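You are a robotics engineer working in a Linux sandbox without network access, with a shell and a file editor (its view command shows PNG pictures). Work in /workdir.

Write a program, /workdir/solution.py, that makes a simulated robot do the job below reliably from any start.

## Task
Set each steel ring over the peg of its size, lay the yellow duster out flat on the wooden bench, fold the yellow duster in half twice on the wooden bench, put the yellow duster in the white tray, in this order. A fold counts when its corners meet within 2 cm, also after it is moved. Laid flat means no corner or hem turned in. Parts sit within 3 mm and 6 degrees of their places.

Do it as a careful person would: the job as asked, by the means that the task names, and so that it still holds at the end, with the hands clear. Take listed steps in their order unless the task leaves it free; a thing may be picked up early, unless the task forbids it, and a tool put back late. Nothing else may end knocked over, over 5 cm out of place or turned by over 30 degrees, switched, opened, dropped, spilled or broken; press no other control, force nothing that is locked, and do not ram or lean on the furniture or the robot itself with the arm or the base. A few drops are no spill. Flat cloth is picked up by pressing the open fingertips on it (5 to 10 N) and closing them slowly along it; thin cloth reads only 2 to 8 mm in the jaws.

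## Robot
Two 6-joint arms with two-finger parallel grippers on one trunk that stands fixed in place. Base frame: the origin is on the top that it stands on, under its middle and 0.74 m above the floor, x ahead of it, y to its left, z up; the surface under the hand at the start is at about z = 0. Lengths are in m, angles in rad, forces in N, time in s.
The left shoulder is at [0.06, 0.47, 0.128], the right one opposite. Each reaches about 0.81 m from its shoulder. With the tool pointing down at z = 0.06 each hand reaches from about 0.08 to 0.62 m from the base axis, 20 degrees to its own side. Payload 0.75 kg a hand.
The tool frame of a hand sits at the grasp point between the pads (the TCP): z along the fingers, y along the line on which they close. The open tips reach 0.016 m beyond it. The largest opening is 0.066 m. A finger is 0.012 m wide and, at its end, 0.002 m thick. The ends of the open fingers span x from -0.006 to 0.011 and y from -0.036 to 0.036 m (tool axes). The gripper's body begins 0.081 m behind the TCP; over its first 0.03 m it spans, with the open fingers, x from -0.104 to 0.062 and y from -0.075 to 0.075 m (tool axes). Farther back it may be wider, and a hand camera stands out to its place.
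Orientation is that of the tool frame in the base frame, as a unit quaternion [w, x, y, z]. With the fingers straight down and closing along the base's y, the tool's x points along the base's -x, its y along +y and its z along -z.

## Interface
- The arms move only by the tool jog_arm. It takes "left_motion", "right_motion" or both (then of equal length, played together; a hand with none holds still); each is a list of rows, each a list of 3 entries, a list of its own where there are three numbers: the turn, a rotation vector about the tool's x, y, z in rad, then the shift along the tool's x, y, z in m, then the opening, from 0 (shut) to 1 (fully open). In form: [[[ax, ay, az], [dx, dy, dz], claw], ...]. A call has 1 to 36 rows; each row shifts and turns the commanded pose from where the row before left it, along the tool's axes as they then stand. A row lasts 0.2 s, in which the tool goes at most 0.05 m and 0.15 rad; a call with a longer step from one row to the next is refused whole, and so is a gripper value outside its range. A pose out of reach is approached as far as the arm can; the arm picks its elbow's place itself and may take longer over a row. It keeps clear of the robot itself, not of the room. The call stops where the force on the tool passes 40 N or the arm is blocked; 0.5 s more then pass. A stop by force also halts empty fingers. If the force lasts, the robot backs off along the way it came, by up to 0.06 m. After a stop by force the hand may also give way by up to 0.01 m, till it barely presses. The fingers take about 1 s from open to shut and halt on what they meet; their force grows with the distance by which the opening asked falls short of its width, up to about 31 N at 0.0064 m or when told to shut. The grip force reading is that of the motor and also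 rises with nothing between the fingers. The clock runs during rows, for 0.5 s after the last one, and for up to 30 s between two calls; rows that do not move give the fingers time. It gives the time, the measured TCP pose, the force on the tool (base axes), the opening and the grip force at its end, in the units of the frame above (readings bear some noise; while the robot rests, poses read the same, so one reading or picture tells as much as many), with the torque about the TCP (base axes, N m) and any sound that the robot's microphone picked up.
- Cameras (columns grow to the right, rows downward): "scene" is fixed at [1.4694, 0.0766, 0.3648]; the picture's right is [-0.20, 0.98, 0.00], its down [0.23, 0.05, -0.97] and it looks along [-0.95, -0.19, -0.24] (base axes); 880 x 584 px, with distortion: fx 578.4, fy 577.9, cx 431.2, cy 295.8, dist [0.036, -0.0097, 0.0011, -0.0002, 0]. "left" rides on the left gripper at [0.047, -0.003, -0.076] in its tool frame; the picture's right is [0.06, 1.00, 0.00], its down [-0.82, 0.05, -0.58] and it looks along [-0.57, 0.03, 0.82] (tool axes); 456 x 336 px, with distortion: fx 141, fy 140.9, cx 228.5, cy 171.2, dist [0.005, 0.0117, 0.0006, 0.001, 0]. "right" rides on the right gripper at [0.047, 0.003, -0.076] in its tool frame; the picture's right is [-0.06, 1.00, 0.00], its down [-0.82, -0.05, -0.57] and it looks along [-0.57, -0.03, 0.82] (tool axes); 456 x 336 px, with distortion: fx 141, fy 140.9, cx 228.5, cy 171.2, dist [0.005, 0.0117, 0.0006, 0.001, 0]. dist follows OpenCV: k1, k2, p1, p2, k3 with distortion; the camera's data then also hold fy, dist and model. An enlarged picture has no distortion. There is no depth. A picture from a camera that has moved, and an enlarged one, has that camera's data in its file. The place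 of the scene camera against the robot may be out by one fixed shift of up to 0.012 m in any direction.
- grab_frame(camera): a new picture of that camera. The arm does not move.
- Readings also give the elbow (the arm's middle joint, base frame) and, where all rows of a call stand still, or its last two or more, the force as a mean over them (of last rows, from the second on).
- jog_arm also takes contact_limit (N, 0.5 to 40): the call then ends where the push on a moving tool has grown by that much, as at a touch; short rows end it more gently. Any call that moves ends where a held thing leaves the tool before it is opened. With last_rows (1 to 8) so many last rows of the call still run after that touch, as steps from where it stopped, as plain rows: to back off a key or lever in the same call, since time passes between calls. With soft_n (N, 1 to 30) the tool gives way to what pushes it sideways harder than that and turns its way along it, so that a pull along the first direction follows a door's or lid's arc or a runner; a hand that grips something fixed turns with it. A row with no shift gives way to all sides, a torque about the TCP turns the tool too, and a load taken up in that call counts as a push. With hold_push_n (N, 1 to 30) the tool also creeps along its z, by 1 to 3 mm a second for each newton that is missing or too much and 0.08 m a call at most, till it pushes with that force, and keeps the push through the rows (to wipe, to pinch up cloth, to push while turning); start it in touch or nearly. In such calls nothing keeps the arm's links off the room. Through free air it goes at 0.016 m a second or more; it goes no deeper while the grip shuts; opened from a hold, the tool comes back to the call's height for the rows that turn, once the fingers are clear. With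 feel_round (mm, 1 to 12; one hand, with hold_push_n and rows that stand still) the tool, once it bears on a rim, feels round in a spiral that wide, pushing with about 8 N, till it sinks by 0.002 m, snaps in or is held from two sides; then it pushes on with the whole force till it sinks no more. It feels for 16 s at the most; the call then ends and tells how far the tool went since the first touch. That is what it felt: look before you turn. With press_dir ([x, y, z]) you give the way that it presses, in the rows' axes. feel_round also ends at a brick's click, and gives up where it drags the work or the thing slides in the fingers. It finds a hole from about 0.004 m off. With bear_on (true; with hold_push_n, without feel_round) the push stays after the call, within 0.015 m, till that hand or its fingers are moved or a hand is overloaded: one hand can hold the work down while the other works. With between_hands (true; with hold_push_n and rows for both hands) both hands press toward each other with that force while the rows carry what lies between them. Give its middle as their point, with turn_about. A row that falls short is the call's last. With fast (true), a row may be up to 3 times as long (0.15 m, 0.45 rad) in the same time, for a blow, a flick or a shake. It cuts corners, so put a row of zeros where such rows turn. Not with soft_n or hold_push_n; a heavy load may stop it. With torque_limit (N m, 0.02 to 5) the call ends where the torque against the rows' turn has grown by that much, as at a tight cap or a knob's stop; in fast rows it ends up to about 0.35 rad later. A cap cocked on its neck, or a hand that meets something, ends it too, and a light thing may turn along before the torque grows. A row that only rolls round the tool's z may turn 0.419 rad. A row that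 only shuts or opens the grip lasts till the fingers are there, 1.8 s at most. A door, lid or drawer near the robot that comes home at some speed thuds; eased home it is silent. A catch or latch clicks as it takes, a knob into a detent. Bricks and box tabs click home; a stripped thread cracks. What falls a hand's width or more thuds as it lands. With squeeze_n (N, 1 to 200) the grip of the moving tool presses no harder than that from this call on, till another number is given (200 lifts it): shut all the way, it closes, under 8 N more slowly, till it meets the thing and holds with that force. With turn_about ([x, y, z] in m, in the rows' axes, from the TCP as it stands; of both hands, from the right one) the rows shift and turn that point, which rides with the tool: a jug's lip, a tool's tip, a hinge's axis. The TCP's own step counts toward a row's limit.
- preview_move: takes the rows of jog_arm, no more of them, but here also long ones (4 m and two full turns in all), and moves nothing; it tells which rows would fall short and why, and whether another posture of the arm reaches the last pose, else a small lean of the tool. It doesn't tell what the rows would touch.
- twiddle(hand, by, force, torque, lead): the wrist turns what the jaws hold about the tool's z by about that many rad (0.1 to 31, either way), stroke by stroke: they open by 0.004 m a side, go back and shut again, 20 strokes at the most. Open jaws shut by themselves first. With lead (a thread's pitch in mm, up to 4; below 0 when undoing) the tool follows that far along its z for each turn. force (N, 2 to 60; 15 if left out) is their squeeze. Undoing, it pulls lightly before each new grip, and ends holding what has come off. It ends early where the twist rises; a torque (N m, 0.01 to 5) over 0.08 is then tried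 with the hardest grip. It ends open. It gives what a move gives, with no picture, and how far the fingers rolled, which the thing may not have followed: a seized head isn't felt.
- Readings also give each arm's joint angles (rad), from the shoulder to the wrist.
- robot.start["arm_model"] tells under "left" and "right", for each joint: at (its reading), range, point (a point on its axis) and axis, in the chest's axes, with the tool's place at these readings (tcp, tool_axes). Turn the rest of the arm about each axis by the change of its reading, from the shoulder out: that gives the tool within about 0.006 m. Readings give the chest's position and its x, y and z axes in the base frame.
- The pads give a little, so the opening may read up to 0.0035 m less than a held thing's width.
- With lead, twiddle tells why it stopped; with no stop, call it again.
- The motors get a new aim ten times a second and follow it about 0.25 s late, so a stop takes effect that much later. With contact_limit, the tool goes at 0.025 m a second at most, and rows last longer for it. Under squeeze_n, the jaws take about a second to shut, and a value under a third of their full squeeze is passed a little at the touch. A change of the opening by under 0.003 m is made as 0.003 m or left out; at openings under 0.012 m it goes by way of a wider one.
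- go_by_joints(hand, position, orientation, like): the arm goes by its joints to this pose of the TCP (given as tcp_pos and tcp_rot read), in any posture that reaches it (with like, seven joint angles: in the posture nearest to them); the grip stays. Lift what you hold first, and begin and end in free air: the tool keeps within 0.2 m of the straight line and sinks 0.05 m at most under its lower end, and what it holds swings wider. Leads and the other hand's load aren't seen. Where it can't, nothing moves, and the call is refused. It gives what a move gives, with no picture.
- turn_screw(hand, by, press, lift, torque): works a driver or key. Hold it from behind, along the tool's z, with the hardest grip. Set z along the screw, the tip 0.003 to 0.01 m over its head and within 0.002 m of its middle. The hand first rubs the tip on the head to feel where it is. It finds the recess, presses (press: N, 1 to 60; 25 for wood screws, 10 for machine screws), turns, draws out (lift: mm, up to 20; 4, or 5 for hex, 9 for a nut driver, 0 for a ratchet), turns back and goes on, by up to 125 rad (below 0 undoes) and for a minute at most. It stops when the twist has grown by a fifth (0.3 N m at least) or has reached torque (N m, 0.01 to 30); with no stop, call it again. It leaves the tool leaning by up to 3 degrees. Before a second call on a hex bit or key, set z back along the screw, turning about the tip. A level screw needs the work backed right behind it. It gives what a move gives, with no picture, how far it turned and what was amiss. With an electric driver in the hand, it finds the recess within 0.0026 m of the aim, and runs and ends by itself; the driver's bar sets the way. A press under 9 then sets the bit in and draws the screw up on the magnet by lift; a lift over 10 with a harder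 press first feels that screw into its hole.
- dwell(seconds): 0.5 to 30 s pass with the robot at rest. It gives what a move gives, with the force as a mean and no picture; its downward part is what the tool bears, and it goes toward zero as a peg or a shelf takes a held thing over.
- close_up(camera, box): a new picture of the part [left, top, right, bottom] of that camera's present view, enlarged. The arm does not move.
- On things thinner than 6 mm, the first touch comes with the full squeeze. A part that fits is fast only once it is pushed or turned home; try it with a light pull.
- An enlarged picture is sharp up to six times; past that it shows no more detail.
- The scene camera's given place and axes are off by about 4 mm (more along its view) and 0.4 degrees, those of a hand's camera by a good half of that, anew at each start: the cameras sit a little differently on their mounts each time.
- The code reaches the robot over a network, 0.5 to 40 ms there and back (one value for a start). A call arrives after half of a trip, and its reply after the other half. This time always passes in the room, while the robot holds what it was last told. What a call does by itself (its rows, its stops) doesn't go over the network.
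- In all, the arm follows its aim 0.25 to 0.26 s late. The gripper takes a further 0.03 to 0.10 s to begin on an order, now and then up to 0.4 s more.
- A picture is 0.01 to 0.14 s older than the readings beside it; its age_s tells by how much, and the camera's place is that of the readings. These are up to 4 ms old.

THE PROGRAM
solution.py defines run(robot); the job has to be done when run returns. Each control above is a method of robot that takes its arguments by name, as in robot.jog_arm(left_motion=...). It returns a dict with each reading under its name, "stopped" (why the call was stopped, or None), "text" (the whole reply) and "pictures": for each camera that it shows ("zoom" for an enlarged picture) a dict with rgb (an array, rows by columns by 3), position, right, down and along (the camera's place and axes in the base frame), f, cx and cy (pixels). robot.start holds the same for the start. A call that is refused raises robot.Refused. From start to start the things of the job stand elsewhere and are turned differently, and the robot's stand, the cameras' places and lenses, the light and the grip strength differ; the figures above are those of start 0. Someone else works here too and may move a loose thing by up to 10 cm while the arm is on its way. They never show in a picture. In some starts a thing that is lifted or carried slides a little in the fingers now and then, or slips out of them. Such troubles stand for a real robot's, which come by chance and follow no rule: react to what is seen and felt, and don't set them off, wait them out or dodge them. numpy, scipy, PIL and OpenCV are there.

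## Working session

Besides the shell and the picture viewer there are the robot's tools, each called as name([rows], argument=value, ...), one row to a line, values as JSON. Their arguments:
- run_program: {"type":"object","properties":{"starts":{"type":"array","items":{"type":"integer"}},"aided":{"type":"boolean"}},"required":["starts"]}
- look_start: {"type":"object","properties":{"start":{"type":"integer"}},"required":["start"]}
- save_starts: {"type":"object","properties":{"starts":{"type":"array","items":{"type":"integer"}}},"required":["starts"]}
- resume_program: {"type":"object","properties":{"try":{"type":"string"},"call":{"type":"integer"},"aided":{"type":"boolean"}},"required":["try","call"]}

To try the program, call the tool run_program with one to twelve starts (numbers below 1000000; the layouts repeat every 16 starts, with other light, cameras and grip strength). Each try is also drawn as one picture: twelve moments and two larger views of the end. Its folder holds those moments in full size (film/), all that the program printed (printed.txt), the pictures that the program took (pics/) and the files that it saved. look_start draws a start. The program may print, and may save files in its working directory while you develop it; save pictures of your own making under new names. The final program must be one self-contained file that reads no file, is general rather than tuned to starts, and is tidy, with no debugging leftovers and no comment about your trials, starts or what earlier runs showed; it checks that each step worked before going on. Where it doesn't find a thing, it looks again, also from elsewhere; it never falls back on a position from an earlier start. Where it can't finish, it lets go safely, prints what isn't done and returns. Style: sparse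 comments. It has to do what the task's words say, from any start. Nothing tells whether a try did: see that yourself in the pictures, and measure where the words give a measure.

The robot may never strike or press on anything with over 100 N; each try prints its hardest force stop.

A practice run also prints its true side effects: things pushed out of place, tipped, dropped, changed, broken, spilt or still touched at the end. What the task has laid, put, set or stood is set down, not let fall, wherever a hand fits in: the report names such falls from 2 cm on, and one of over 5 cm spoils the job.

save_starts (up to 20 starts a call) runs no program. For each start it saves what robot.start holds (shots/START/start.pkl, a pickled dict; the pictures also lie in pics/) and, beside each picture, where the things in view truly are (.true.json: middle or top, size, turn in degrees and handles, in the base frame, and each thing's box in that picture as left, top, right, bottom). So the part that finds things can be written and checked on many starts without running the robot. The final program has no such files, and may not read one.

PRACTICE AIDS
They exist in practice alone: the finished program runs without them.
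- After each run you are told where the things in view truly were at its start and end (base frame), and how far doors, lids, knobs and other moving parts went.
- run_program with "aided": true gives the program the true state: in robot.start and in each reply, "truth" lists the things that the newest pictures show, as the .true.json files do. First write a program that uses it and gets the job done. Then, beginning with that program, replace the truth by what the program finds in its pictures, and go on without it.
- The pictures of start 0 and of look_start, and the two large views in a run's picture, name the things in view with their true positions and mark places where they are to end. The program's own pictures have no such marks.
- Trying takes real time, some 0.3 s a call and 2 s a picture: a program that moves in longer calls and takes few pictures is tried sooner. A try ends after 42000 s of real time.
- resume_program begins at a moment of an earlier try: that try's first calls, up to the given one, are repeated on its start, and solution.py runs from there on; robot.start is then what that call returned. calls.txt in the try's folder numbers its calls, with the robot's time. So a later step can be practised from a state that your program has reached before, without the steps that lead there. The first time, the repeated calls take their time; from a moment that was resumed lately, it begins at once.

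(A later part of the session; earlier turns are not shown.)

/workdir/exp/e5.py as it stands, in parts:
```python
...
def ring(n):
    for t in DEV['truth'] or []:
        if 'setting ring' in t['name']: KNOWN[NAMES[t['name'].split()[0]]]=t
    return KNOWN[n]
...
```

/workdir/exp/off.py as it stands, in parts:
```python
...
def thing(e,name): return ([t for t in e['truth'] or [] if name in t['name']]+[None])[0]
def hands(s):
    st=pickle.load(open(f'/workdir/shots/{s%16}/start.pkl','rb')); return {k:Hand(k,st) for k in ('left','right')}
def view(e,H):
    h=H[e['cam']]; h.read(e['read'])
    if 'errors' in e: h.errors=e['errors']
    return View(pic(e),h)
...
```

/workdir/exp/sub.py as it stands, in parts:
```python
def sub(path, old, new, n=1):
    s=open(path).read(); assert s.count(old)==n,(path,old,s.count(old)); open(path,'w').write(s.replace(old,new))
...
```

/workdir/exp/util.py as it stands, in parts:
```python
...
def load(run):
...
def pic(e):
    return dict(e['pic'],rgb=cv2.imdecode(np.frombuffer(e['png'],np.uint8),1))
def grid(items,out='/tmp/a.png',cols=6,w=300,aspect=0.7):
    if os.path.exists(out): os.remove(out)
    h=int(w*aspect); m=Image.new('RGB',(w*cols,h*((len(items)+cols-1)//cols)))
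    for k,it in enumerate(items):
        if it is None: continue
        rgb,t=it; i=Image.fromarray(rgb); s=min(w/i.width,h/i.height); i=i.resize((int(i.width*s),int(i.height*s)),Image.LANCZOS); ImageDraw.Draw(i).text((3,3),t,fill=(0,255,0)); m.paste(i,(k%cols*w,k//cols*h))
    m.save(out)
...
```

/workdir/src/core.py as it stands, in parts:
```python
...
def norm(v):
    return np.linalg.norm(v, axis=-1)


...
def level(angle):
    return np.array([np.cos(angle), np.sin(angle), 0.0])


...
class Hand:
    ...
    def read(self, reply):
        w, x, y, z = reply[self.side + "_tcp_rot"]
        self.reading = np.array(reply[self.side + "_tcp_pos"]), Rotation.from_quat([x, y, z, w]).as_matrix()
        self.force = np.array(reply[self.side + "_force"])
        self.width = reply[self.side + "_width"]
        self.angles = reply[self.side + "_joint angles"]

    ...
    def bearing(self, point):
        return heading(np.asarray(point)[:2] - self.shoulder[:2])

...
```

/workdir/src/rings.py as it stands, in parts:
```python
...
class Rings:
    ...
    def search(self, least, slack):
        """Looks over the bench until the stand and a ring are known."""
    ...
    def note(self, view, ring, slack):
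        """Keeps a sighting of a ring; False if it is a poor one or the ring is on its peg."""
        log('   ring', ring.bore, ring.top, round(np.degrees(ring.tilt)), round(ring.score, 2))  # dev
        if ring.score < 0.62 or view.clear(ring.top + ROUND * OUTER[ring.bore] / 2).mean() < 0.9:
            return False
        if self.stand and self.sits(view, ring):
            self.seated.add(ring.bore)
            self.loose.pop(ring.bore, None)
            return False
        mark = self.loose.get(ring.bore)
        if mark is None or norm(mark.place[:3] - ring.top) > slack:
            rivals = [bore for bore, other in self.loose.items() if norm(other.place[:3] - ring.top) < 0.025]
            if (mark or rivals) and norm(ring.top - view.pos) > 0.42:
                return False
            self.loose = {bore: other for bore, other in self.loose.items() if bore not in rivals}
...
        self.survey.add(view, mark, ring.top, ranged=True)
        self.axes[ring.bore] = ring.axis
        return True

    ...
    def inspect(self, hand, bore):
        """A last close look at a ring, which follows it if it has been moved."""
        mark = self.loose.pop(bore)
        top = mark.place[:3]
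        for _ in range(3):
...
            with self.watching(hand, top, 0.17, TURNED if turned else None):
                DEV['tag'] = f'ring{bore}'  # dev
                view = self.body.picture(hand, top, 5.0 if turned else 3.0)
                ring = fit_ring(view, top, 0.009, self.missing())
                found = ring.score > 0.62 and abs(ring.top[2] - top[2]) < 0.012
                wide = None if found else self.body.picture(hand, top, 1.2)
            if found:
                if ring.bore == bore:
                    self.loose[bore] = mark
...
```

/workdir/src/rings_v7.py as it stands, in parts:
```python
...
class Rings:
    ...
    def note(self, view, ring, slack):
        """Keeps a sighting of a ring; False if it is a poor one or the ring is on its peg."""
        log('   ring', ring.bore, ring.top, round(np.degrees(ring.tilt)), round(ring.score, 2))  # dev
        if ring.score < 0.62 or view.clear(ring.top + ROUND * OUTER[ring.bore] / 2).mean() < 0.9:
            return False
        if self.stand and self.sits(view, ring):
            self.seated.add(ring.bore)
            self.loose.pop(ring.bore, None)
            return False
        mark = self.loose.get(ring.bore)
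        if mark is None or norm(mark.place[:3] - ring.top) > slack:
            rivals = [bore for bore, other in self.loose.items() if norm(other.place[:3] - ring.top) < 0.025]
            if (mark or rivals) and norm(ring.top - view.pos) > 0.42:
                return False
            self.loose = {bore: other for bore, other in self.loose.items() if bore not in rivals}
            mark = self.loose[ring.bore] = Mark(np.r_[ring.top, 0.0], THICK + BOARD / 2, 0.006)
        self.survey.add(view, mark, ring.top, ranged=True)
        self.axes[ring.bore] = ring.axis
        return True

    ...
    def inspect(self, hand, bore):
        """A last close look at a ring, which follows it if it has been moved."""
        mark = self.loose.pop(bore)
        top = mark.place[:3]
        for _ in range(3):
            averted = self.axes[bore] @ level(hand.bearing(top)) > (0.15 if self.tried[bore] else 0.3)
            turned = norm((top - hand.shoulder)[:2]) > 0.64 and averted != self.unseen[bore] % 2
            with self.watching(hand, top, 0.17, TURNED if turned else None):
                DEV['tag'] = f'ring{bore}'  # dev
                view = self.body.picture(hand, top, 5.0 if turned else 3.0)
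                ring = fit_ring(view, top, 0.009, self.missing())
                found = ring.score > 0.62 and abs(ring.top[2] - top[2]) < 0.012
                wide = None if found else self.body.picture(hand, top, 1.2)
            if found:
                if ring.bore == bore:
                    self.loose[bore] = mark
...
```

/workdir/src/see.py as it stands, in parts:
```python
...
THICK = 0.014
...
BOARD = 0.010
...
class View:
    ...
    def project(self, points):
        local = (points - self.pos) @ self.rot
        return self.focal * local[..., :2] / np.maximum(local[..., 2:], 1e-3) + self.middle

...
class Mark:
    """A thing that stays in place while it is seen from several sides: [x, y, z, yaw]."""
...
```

View /tmp/a.png

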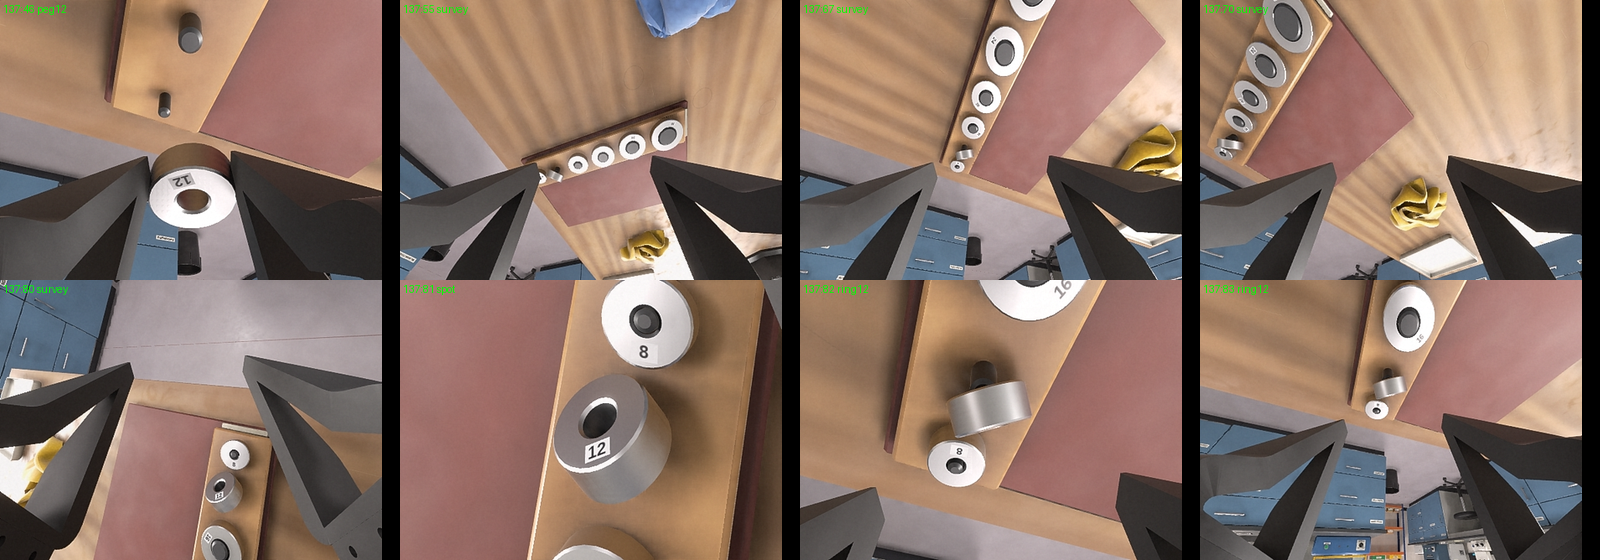

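```bash
cd /workdir; cp src/cloth.py src/cloth_v7.py; cp src/rings.py src/rings_v7.py; cp src/dev.py src/dev_v7.py; cp src/sheet.py src/sheet_v7.py
python3 - <<'E'
exec(open('/workdir/exp/sub.py').read())
sub(R,"""            averted = self.axes[bore] @ level(hand.bearing(top)) > (0.15 if self.tried[bore] else 0.3)
            turned = norm((top - hand.shoulder)[:2]) > 0.64 and averted != self.unseen[bore] % 2
""","""            lean = self.axes[bore] @ level(hand.bearing(top))
            averted = lean > (0.15 if self.tried[bore] else 0.3)
            turned = norm((top - hand.shoulder)[:2]) > (0.64 if lean < 0.5 else 0.4) and averted != self.unseen[bore] % 2
""")
sub(R,"mark = self.loose[ring.bore] = Mark(np.r_[ring.top, 0.0], THICK + BOARD / 2, 0.006)","mark = self.loose[ring.bore] = Mark(np.r_[ring.top, 0.0], THICK + BOARD / 2 if ring.top[2] < 0.036 else ring.top[2], 0.006)")
E
cat exp/pk.py; cat exp/sub.py
```

```text
import sys,glob,re; sys.path.insert(0,'/workdir/exp')
from off import *
items=[]
for r in sorted(glob.glob('/workdir/runs/%s_start*'%sys.argv[1])):
    for e in load(r):
        if re.search(sys.argv[2],e['tag']) and e['cam']!='scene':
            T=[t for t in e['truth'] or [] if 'yellow duster' in t['name']]
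            if not T: continue
            c=np.array(T[0]['own_corners']); s=np.linalg.norm(c[:,None]-c,axis=-1).max()
            if s>0.1: continue
            v=view(e); m=c.mean(0); p=pic(e); rgb=p['rgb'].copy()
            for k,q in enumerate(c):
                u=v.project(q); cv2.circle(rgb,tuple(int(x) for x in u),2,(255,0,0) if k%2 else (0,0,255),-1)
            items.append((rgb,f"{r.split('start')[-1]}:{e['n']} {e['tag']} {s*1000:.0f}"))
grid(items,cols=int(sys.argv[3]),w=int(sys.argv[4]))
def sub(path, old, new, n=1):
    s=open(path).read(); assert s.count(old)==n,(path,old,s.count(old)); open(path,'w').write(s.replace(old,new))
def between(path, a, b, new):
    s=open(path).read(); i=s.index(a); j=s.index(b,i) if b else len(s); open(path,'w').write(s[:i]+new+s[j:])
C,S,H,R,K,D=[f'/workdir/src/{n}.py' for n in ('core','see','sheet','rings','cloth','dev')]
```

```bash
cd /workdir; cat > exp/pk.py <<'E'
import sys,glob,re
exec(open('/workdir/exp/off.py').read())
items=[]
for r in sorted(glob.glob('/workdir/runs/%s_start*'%sys.argv[1])):
    st=int(r.split('start')[-1]); H=hands(st)
    for e in load(r):
        if re.search(sys.argv[2],e['tag']) and e['cam']!='scene':
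            T=[t for t in e['truth'] or [] if 'yellow duster' in t['name']]
            if not T: continue
            c=np.array(T[0]['own_corners']); s=np.linalg.norm(c[:,None]-c,axis=-1).max()
            if s>0.1 and len(sys.argv)<6: continue
            v=view(e,H); m=c.mean(0); p=pic(e); rgb=p['rgb'].copy()
            for k,q in enumerate(c):
                u=v.project(q); cv2.circle(rgb,tuple(int(x) for x in u),2,(255,0,0) if k%2 else (0,0,255),-1)
            items.append((rgb,f"{st}:{e['n']} {e['tag']} {s*1000:.0f}"))
grid(items,cols=int(sys.argv[3]),w=int(sys.argv[4]))
E
python3 exp/pk.py 028 'take tidy' 6 320
```

```text
(no output)
```

View /tmp/a.png

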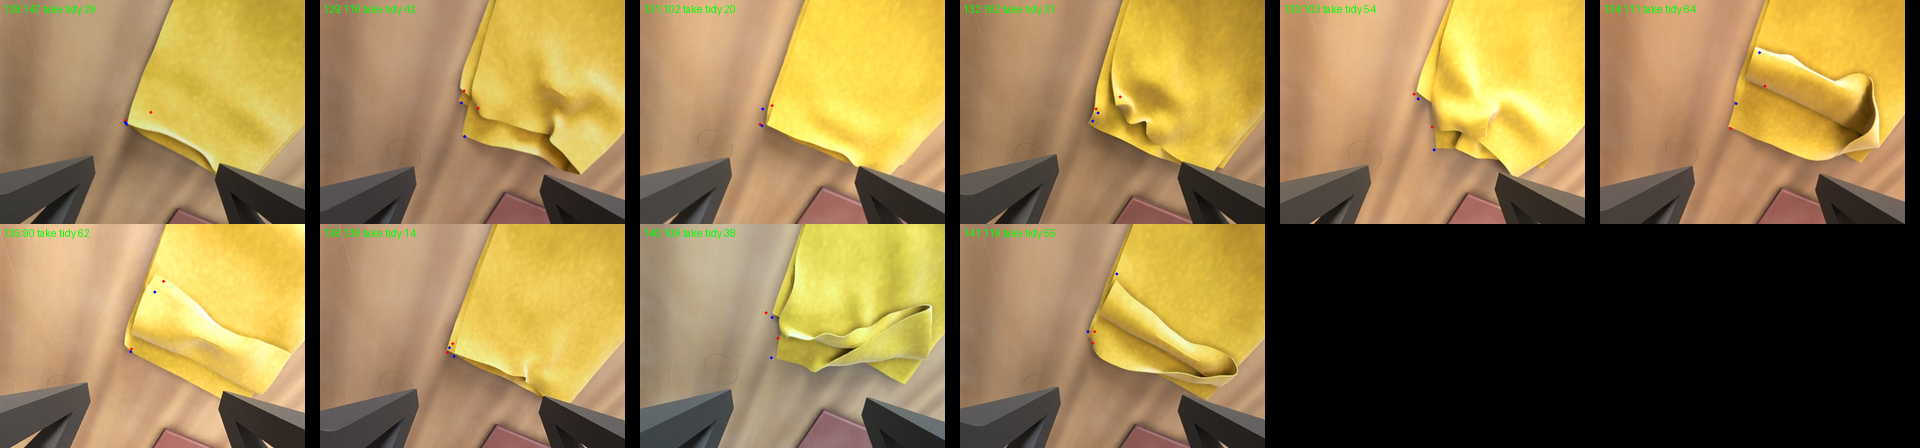

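```bash
cd /workdir; python3 exp/util.py 8 245 '(take fold2|up fold2|mid back|down fold2)#' runs/028_start1{28,29,31,32,33,34,35,38,40,41}; python3 - <<'E'
from PIL import Image
im=Image.open('/tmp/a.png'); print(im.size)
E
grep -h 'PINCH fold2\|^V ' runs/028_start1{28,29,31,32,33,34,35,38,40,41}/log.txt | cut -c1-330
```

```text
(1960, 855)
V {'blunt': 7.5, 'lays': 2, 'skim': 0.035, 'tamp': 0.06, 'down0': 'topple', 'tamps': (0.058, 0.063), 'dwell': 3, 'down1': 'long', 'aside': 0.06, 'open2': 0.042, 'step2': 0.0018, 'down2': 'wipe', 'arc': ((0.8, 0.078), (0.91, 0.052)), 'nip': 0.025, 'beak': 0.02}
PINCH fold2 left 42 step 1.8 off [ 0.5 -0.8  1.5] roll -2/-43 tilt 0.00 F 11.6 w 3.1 OK
V {'blunt': 7.5, 'lays': 2, 'skim': 0.035, 'tamp': 0.06, 'down0': 'topple', 'tamps': (0.058, 0.063), 'dwell': 3, 'down1': 'long', 'aside': 0.075, 'open2': 0.042, 'step2': 0.0018, 'down2': 'topple', 'arc': ((0.8, 0.078), (0.91, 0.052)), 'nip': 0.035, 'beak': 0.026}
PINCH fold2 left 42 step 1.8 off [ 1.4  1.1 -0.1] roll 10/-43 tilt 0.00 F 12.1 w 2.1 OK
V {'blunt': 7.5, 'lays': 2, 'skim': 0.035, 'tamp': 0.06, 'down0': 'topple', 'tamps': (0.058, 0.063), 'dwell': 3, 'down1': 'topple', 'aside': 0.075, 'open2': 0.042, 'step2': 0.0018, 'down2': 'wipe', 'arc': ((0.82, 0.09), (0.97, 0.055)), 'nip': 0.025, 'beak': 0.026}
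PINCH fold2 left 42 step 1.8 off [ 0.7 -1.1  0.7] roll -5/-43 tilt 0.00 F 8.5 w 3.0 OK
V {'blunt': 7.5, 'lays': 2, 'skim': 0.035, 'tamp': 0.06, 'down0': 'topple', 'tamps': (0.058, 0.063), 'dwell': 3, 'down1': 'topple', 'aside': 0.06, 'open2': 0.042, 'step2': 0.0018, 'down2': 'topple', 'arc': ((0.8, 0.078), (0.91, 0.052)), 'nip': 0.025, 'beak': 0.02}
PINCH fold2 left 42 step 1.8 off [ 0.6 -0.2  1.6] roll 1/-43 tilt 0.00 F 10.4 w 2.3 OK
V {'blunt': 7.5, 'lays': 2, 'skim': 0.035, 'tamp': 0.06, 'down0': 'topple', 'tamps': (0.058, 0.063), 'dwell': 3, 'down1': 'topple', 'aside': 0.075, 'open2': 0.042, 'step2': 0.0018, 'down2': 'wipe', 'arc': ((0.8, 0.078), (0.91, 0.052)), 'nip': 0.035, 'beak': 0.026}
PINCH fold2 left 42 step 1.8 off [ 1.2 -0.2  0.7] roll -7/-43 tilt 0.00 F 10.9 w 2.9 OK
V {'blunt': 7.5, 'lays': 2, 'skim': 0.035, 'tamp': 0.06, 'down0': 'topple', 'tamps': (0.058, 0.063), 'dwell': 3, 'down1': 'long', 'aside': 0.06, 'open2': 0.048, 'step2': 0.0018, 'down2': 'wipe', 'arc': ((0.82, 0.09), (0.97, 0.055)), 'nip': 0.035, 'beak': 0.02}
PINCH fold2 left 48 step 1.8 off [0.6 0.8 0.8] roll 1/-38 tilt 0.00 F 9.5 w 2.4 OK
V {'blunt': 7.5, 'lays': 2, 'skim': 0.035, 'tamp': 0.06, 'down0': 'topple', 'tamps': (0.058, 0.063), 'dwell': 3, 'down1': 'long', 'aside': 0.075, 'open2': 0.048, 'step2': 0.0018, 'down2': 'topple', 'arc': ((0.82, 0.09), (0.97, 0.055)), 'nip': 0.025, 'beak': 0.026}
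PINCH fold2 left 48 step 1.8 off [1.4 1.3 1.1] roll 3/-38 tilt 0.00 F 8.1 w 2.9 OK
V {'blunt': 7.5, 'lays': 2, 'skim': 0.035, 'tamp': 0.06, 'down0': 'topple', 'tamps': (0.058, 0.063), 'dwell': 3, 'down1': 'topple', 'aside': 0.075, 'open2': 0.048, 'step2': 0.0018, 'down2': 'wipe', 'arc': ((0.8, 0.078), (0.91, 0.052)), 'nip': 0.035, 'beak': 0.026}
PINCH fold2 left 48 step 1.8 off [0.5 0.3 2.2] roll -6/-38 tilt 0.00 F 10.2 w 2.8 OK
V {'blunt': 7.5, 'lays': 2, 'skim': 0.035, 'tamp': 0.06, 'down0': 'topple', 'tamps': (0.058, 0.063), 'dwell': 3, 'down1': 'topple', 'aside': 0.06, 'open2': 0.048, 'step2': 0.0018, 'down2': 'topple', 'arc': ((0.82, 0.09), (0.97, 0.055)), 'nip': 0.035, 'beak': 0.02}
PINCH fold2 left 48 step 1.8 off [ 0.7 -0.2 -1.2] roll -6/-38 tilt 0.00 F 13.8 w 2.4 OK
V {'blunt': 7.5, 'lays': 2, 'skim': 0.035, 'tamp': 0.06, 'down0': 'topple', 'tamps': (0.058, 0.063), 'dwell': 3, 'down1': 'topple', 'aside': 0.075, 'open2': 0.048, 'step2': 0.0018, 'down2': 'wipe', 'arc': ((0.82, 0.09), (0.97, 0.055)), 'nip': 0.025, 'beak': 0.026}
PINCH fold2 left 48 step 1.8 off [1.8 1.  1.8] roll 5/-38 tilt 0.00 F 10.0 w 4.6 OK
```

View /tmp/a.png

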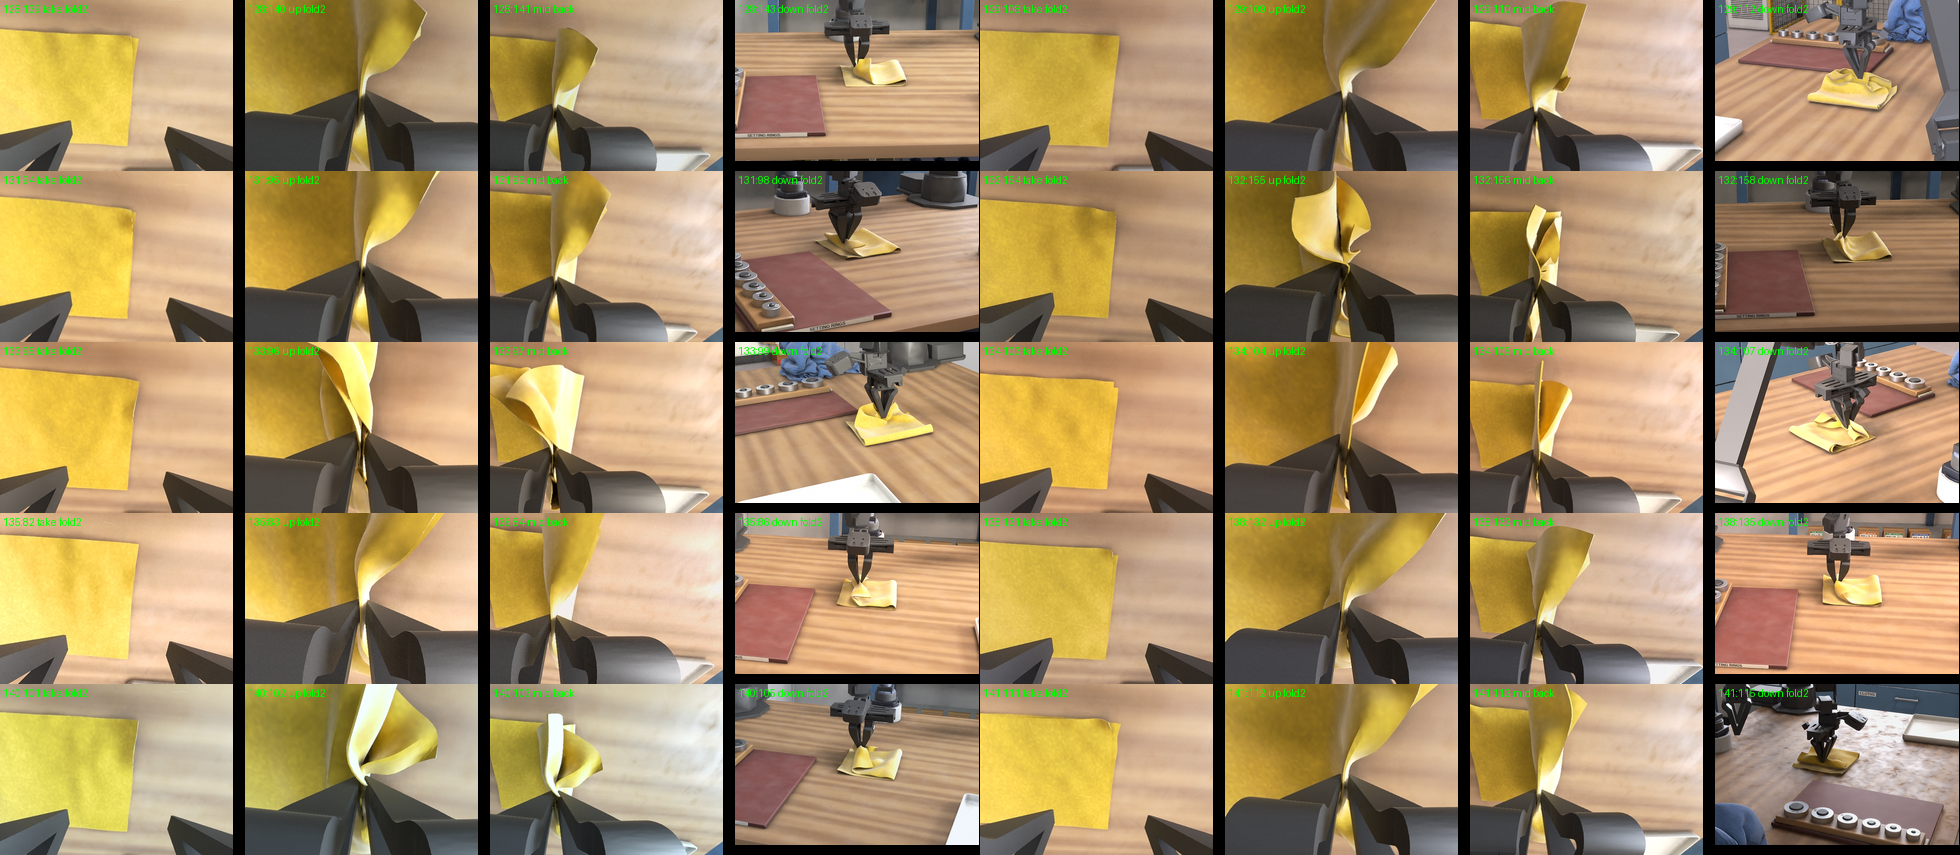

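```bash
cd /workdir; cat > /tmp/o.py <<'E'
exec(open('/workdir/exp/off.py').read())
import glob,re
kind={128:'D',129:'D-single',131:'D',132:'R',133:'R',134:'R',135:'D',137:'D?',138:'D',140:'R',141:'D'}
for r in sorted(glob.glob('/workdir/runs/028_start*')):
    st=int(r.split('start')[-1]); L=load(r)
    flat=None
    for e in L:
        T=thing(e,'yellow duster')
        if T and e['tag']=='inspect0': flat=np.array(T['own_corners'])
        if T and e['tag']=='take fold2':
            c=np.array(T['own_corners']); far=flat[:,0]>flat[:,0].mean(); left=flat[:,1]>flat[:,1].mean()
            g=lambda f,l:[i for i in range(4) if far[i]==f and left[i]==l][0]
            UL,LL,UR,LR=g(0,1),g(1,1),g(0,0),g(1,0)
            print(st,kind.get(st),'own UL,LL,UR,LR',UL,LL,UR,LR,'UL-LL',((c[UL]-c[LL])*1000).round(),'UR-LR',((c[UR]-c[LR])*1000).round(),'flat diag UL-LR, LL-UR',round(norm(flat[UL]-flat[LR])*1000),round(norm(flat[LL]-flat[UR])*1000), 'z',(c[[UL,LL,UR,LR],2]*1000).round())
E
python3 /tmp/o.py; python3 exp/util.py 4 480 'take fold2#' runs/028_start1{28,29,31,32,33,34,35,37,38,40,41}
```

```text
128 D own UL,LL,UR,LR 1 2 0 3 UL-LL [ -1. -11.   7.] UR-LR [-15. -19.   4.] flat diag UL-LR, LL-UR 395 422 z [8. 1. 5. 1.]
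129 D-single own UL,LL,UR,LR 2 3 1 0 UL-LL [-6. 10.  4.] UR-LR [-4. 11. 10.] flat diag UL-LR, LL-UR 423 404 z [10.  6. 12.  2.]
131 D own UL,LL,UR,LR 1 0 2 3 UL-LL [-1. -6.  2.] UR-LR [-6. -5.  2.] flat diag UL-LR, LL-UR 406 418 z [3. 1. 3. 1.]
132 R own UL,LL,UR,LR 2 1 3 0 UL-LL [-13.  13.   0.] UR-LR [-2.  3. -1.] flat diag UL-LR, LL-UR 418 401 z [10. 10.  6.  7.]
133 R own UL,LL,UR,LR 0 1 3 2 UL-LL [-4.  1.  2.] UR-LR [-4.  0.  8.] flat diag UL-LR, LL-UR 414 412 z [9. 7. 9. 1.]
134 R own UL,LL,UR,LR 1 0 2 3 UL-LL [-6. -6.  0.] UR-LR [-19. -22.   0.] flat diag UL-LR, LL-UR 404 418 z [1. 1. 1. 1.]
135 D own UL,LL,UR,LR 0 3 1 2 UL-LL [-5.  3.  1.] UR-LR [-1.  6.  8.] flat diag UL-LR, LL-UR 416 406 z [2. 1. 9. 1.]
137 D? own UL,LL,UR,LR 1 2 0 3 UL-LL [ -5. -10.   7.] UR-LR [-4. -6.  3.] flat diag UL-LR, LL-UR 409 422 z [8. 1. 9. 6.]
138 D own UL,LL,UR,LR 3 2 0 1 UL-LL [-3. -8.  8.] UR-LR [-4. -4.  5.] flat diag UL-LR, LL-UR 411 421 z [ 9.  1. 15. 10.]
140 R own UL,LL,UR,LR 2 1 3 0 UL-LL [-8.  1.  3.] UR-LR [-6.  1.  0.] flat diag UL-LR, LL-UR 414 410 z [15. 12.  3.  3.]
141 D own UL,LL,UR,LR 3 2 0 1 UL-LL [  0. -16.   9.] UR-LR [-6. -2.  0.] flat diag UL-LR, LL-UR 400 419 z [10.  1.  1.  1.]
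```

View /tmp/a.png

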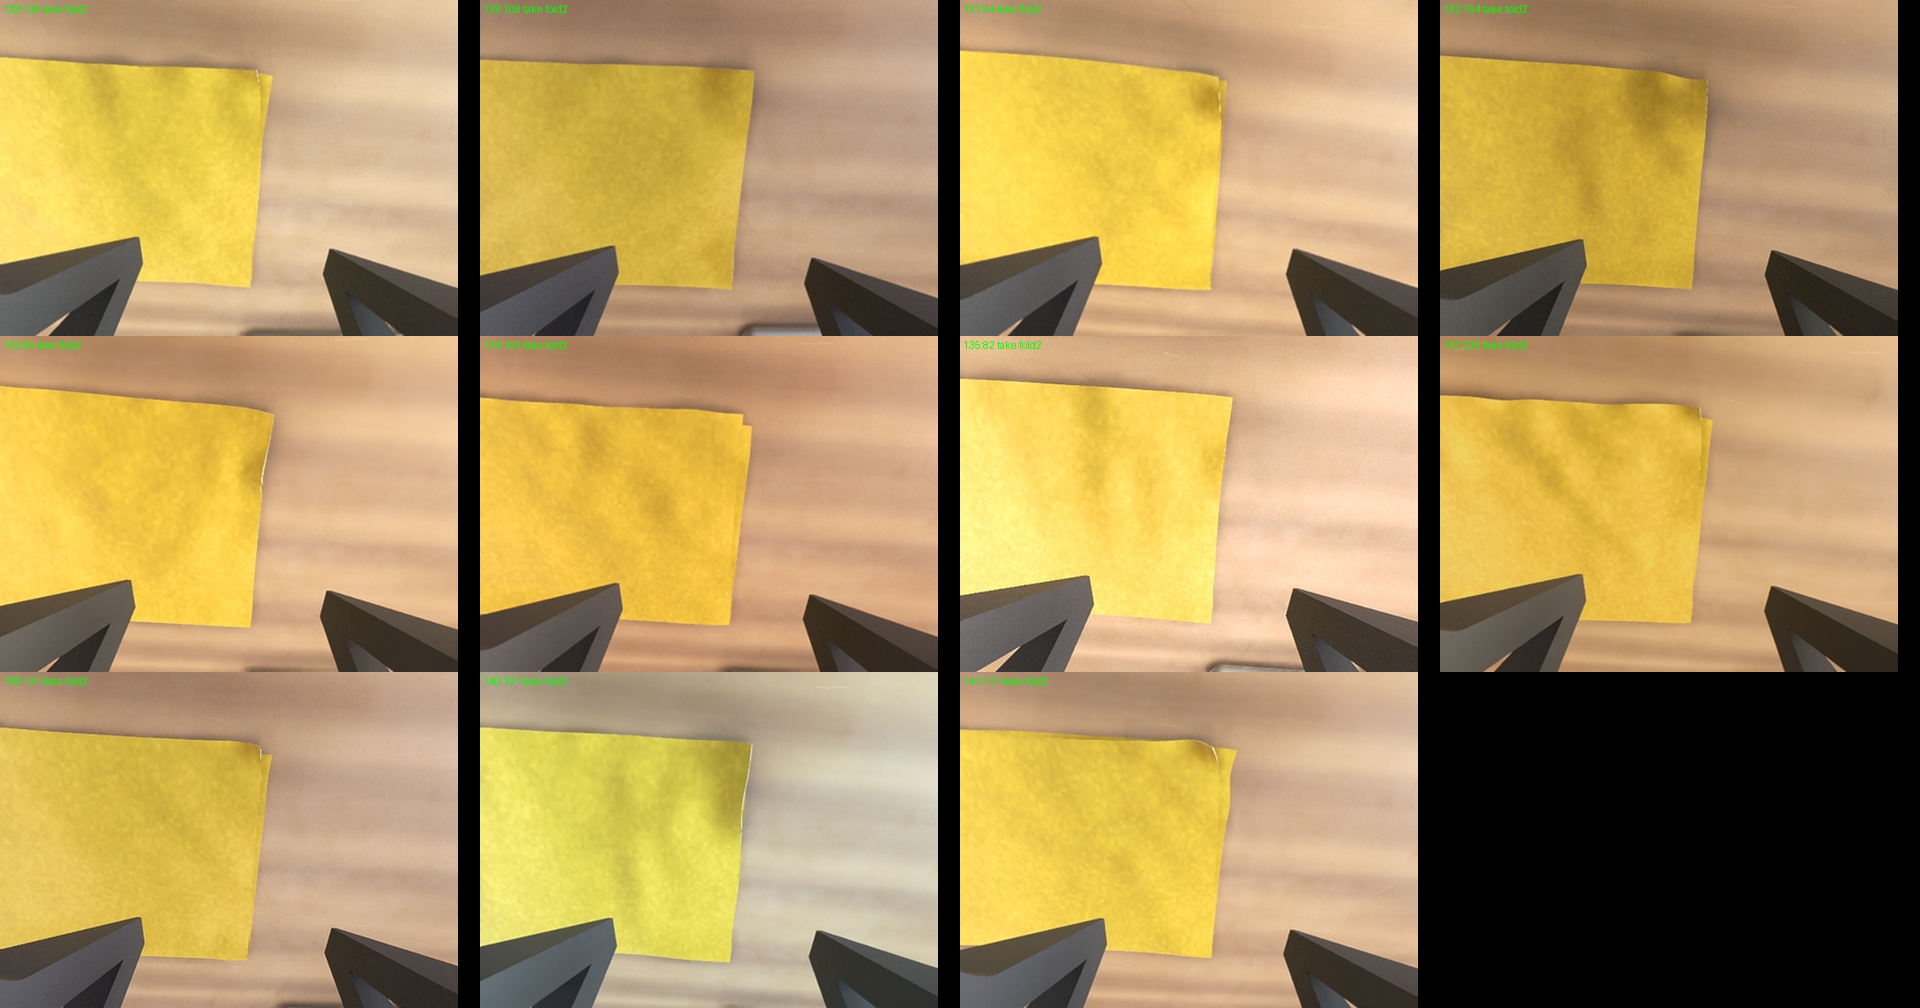

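```bash
cd /workdir; python3 exp/pk.py 028 'zoom (laid|ironed|stowed)$' 6 325
```

```text
(no output)
```

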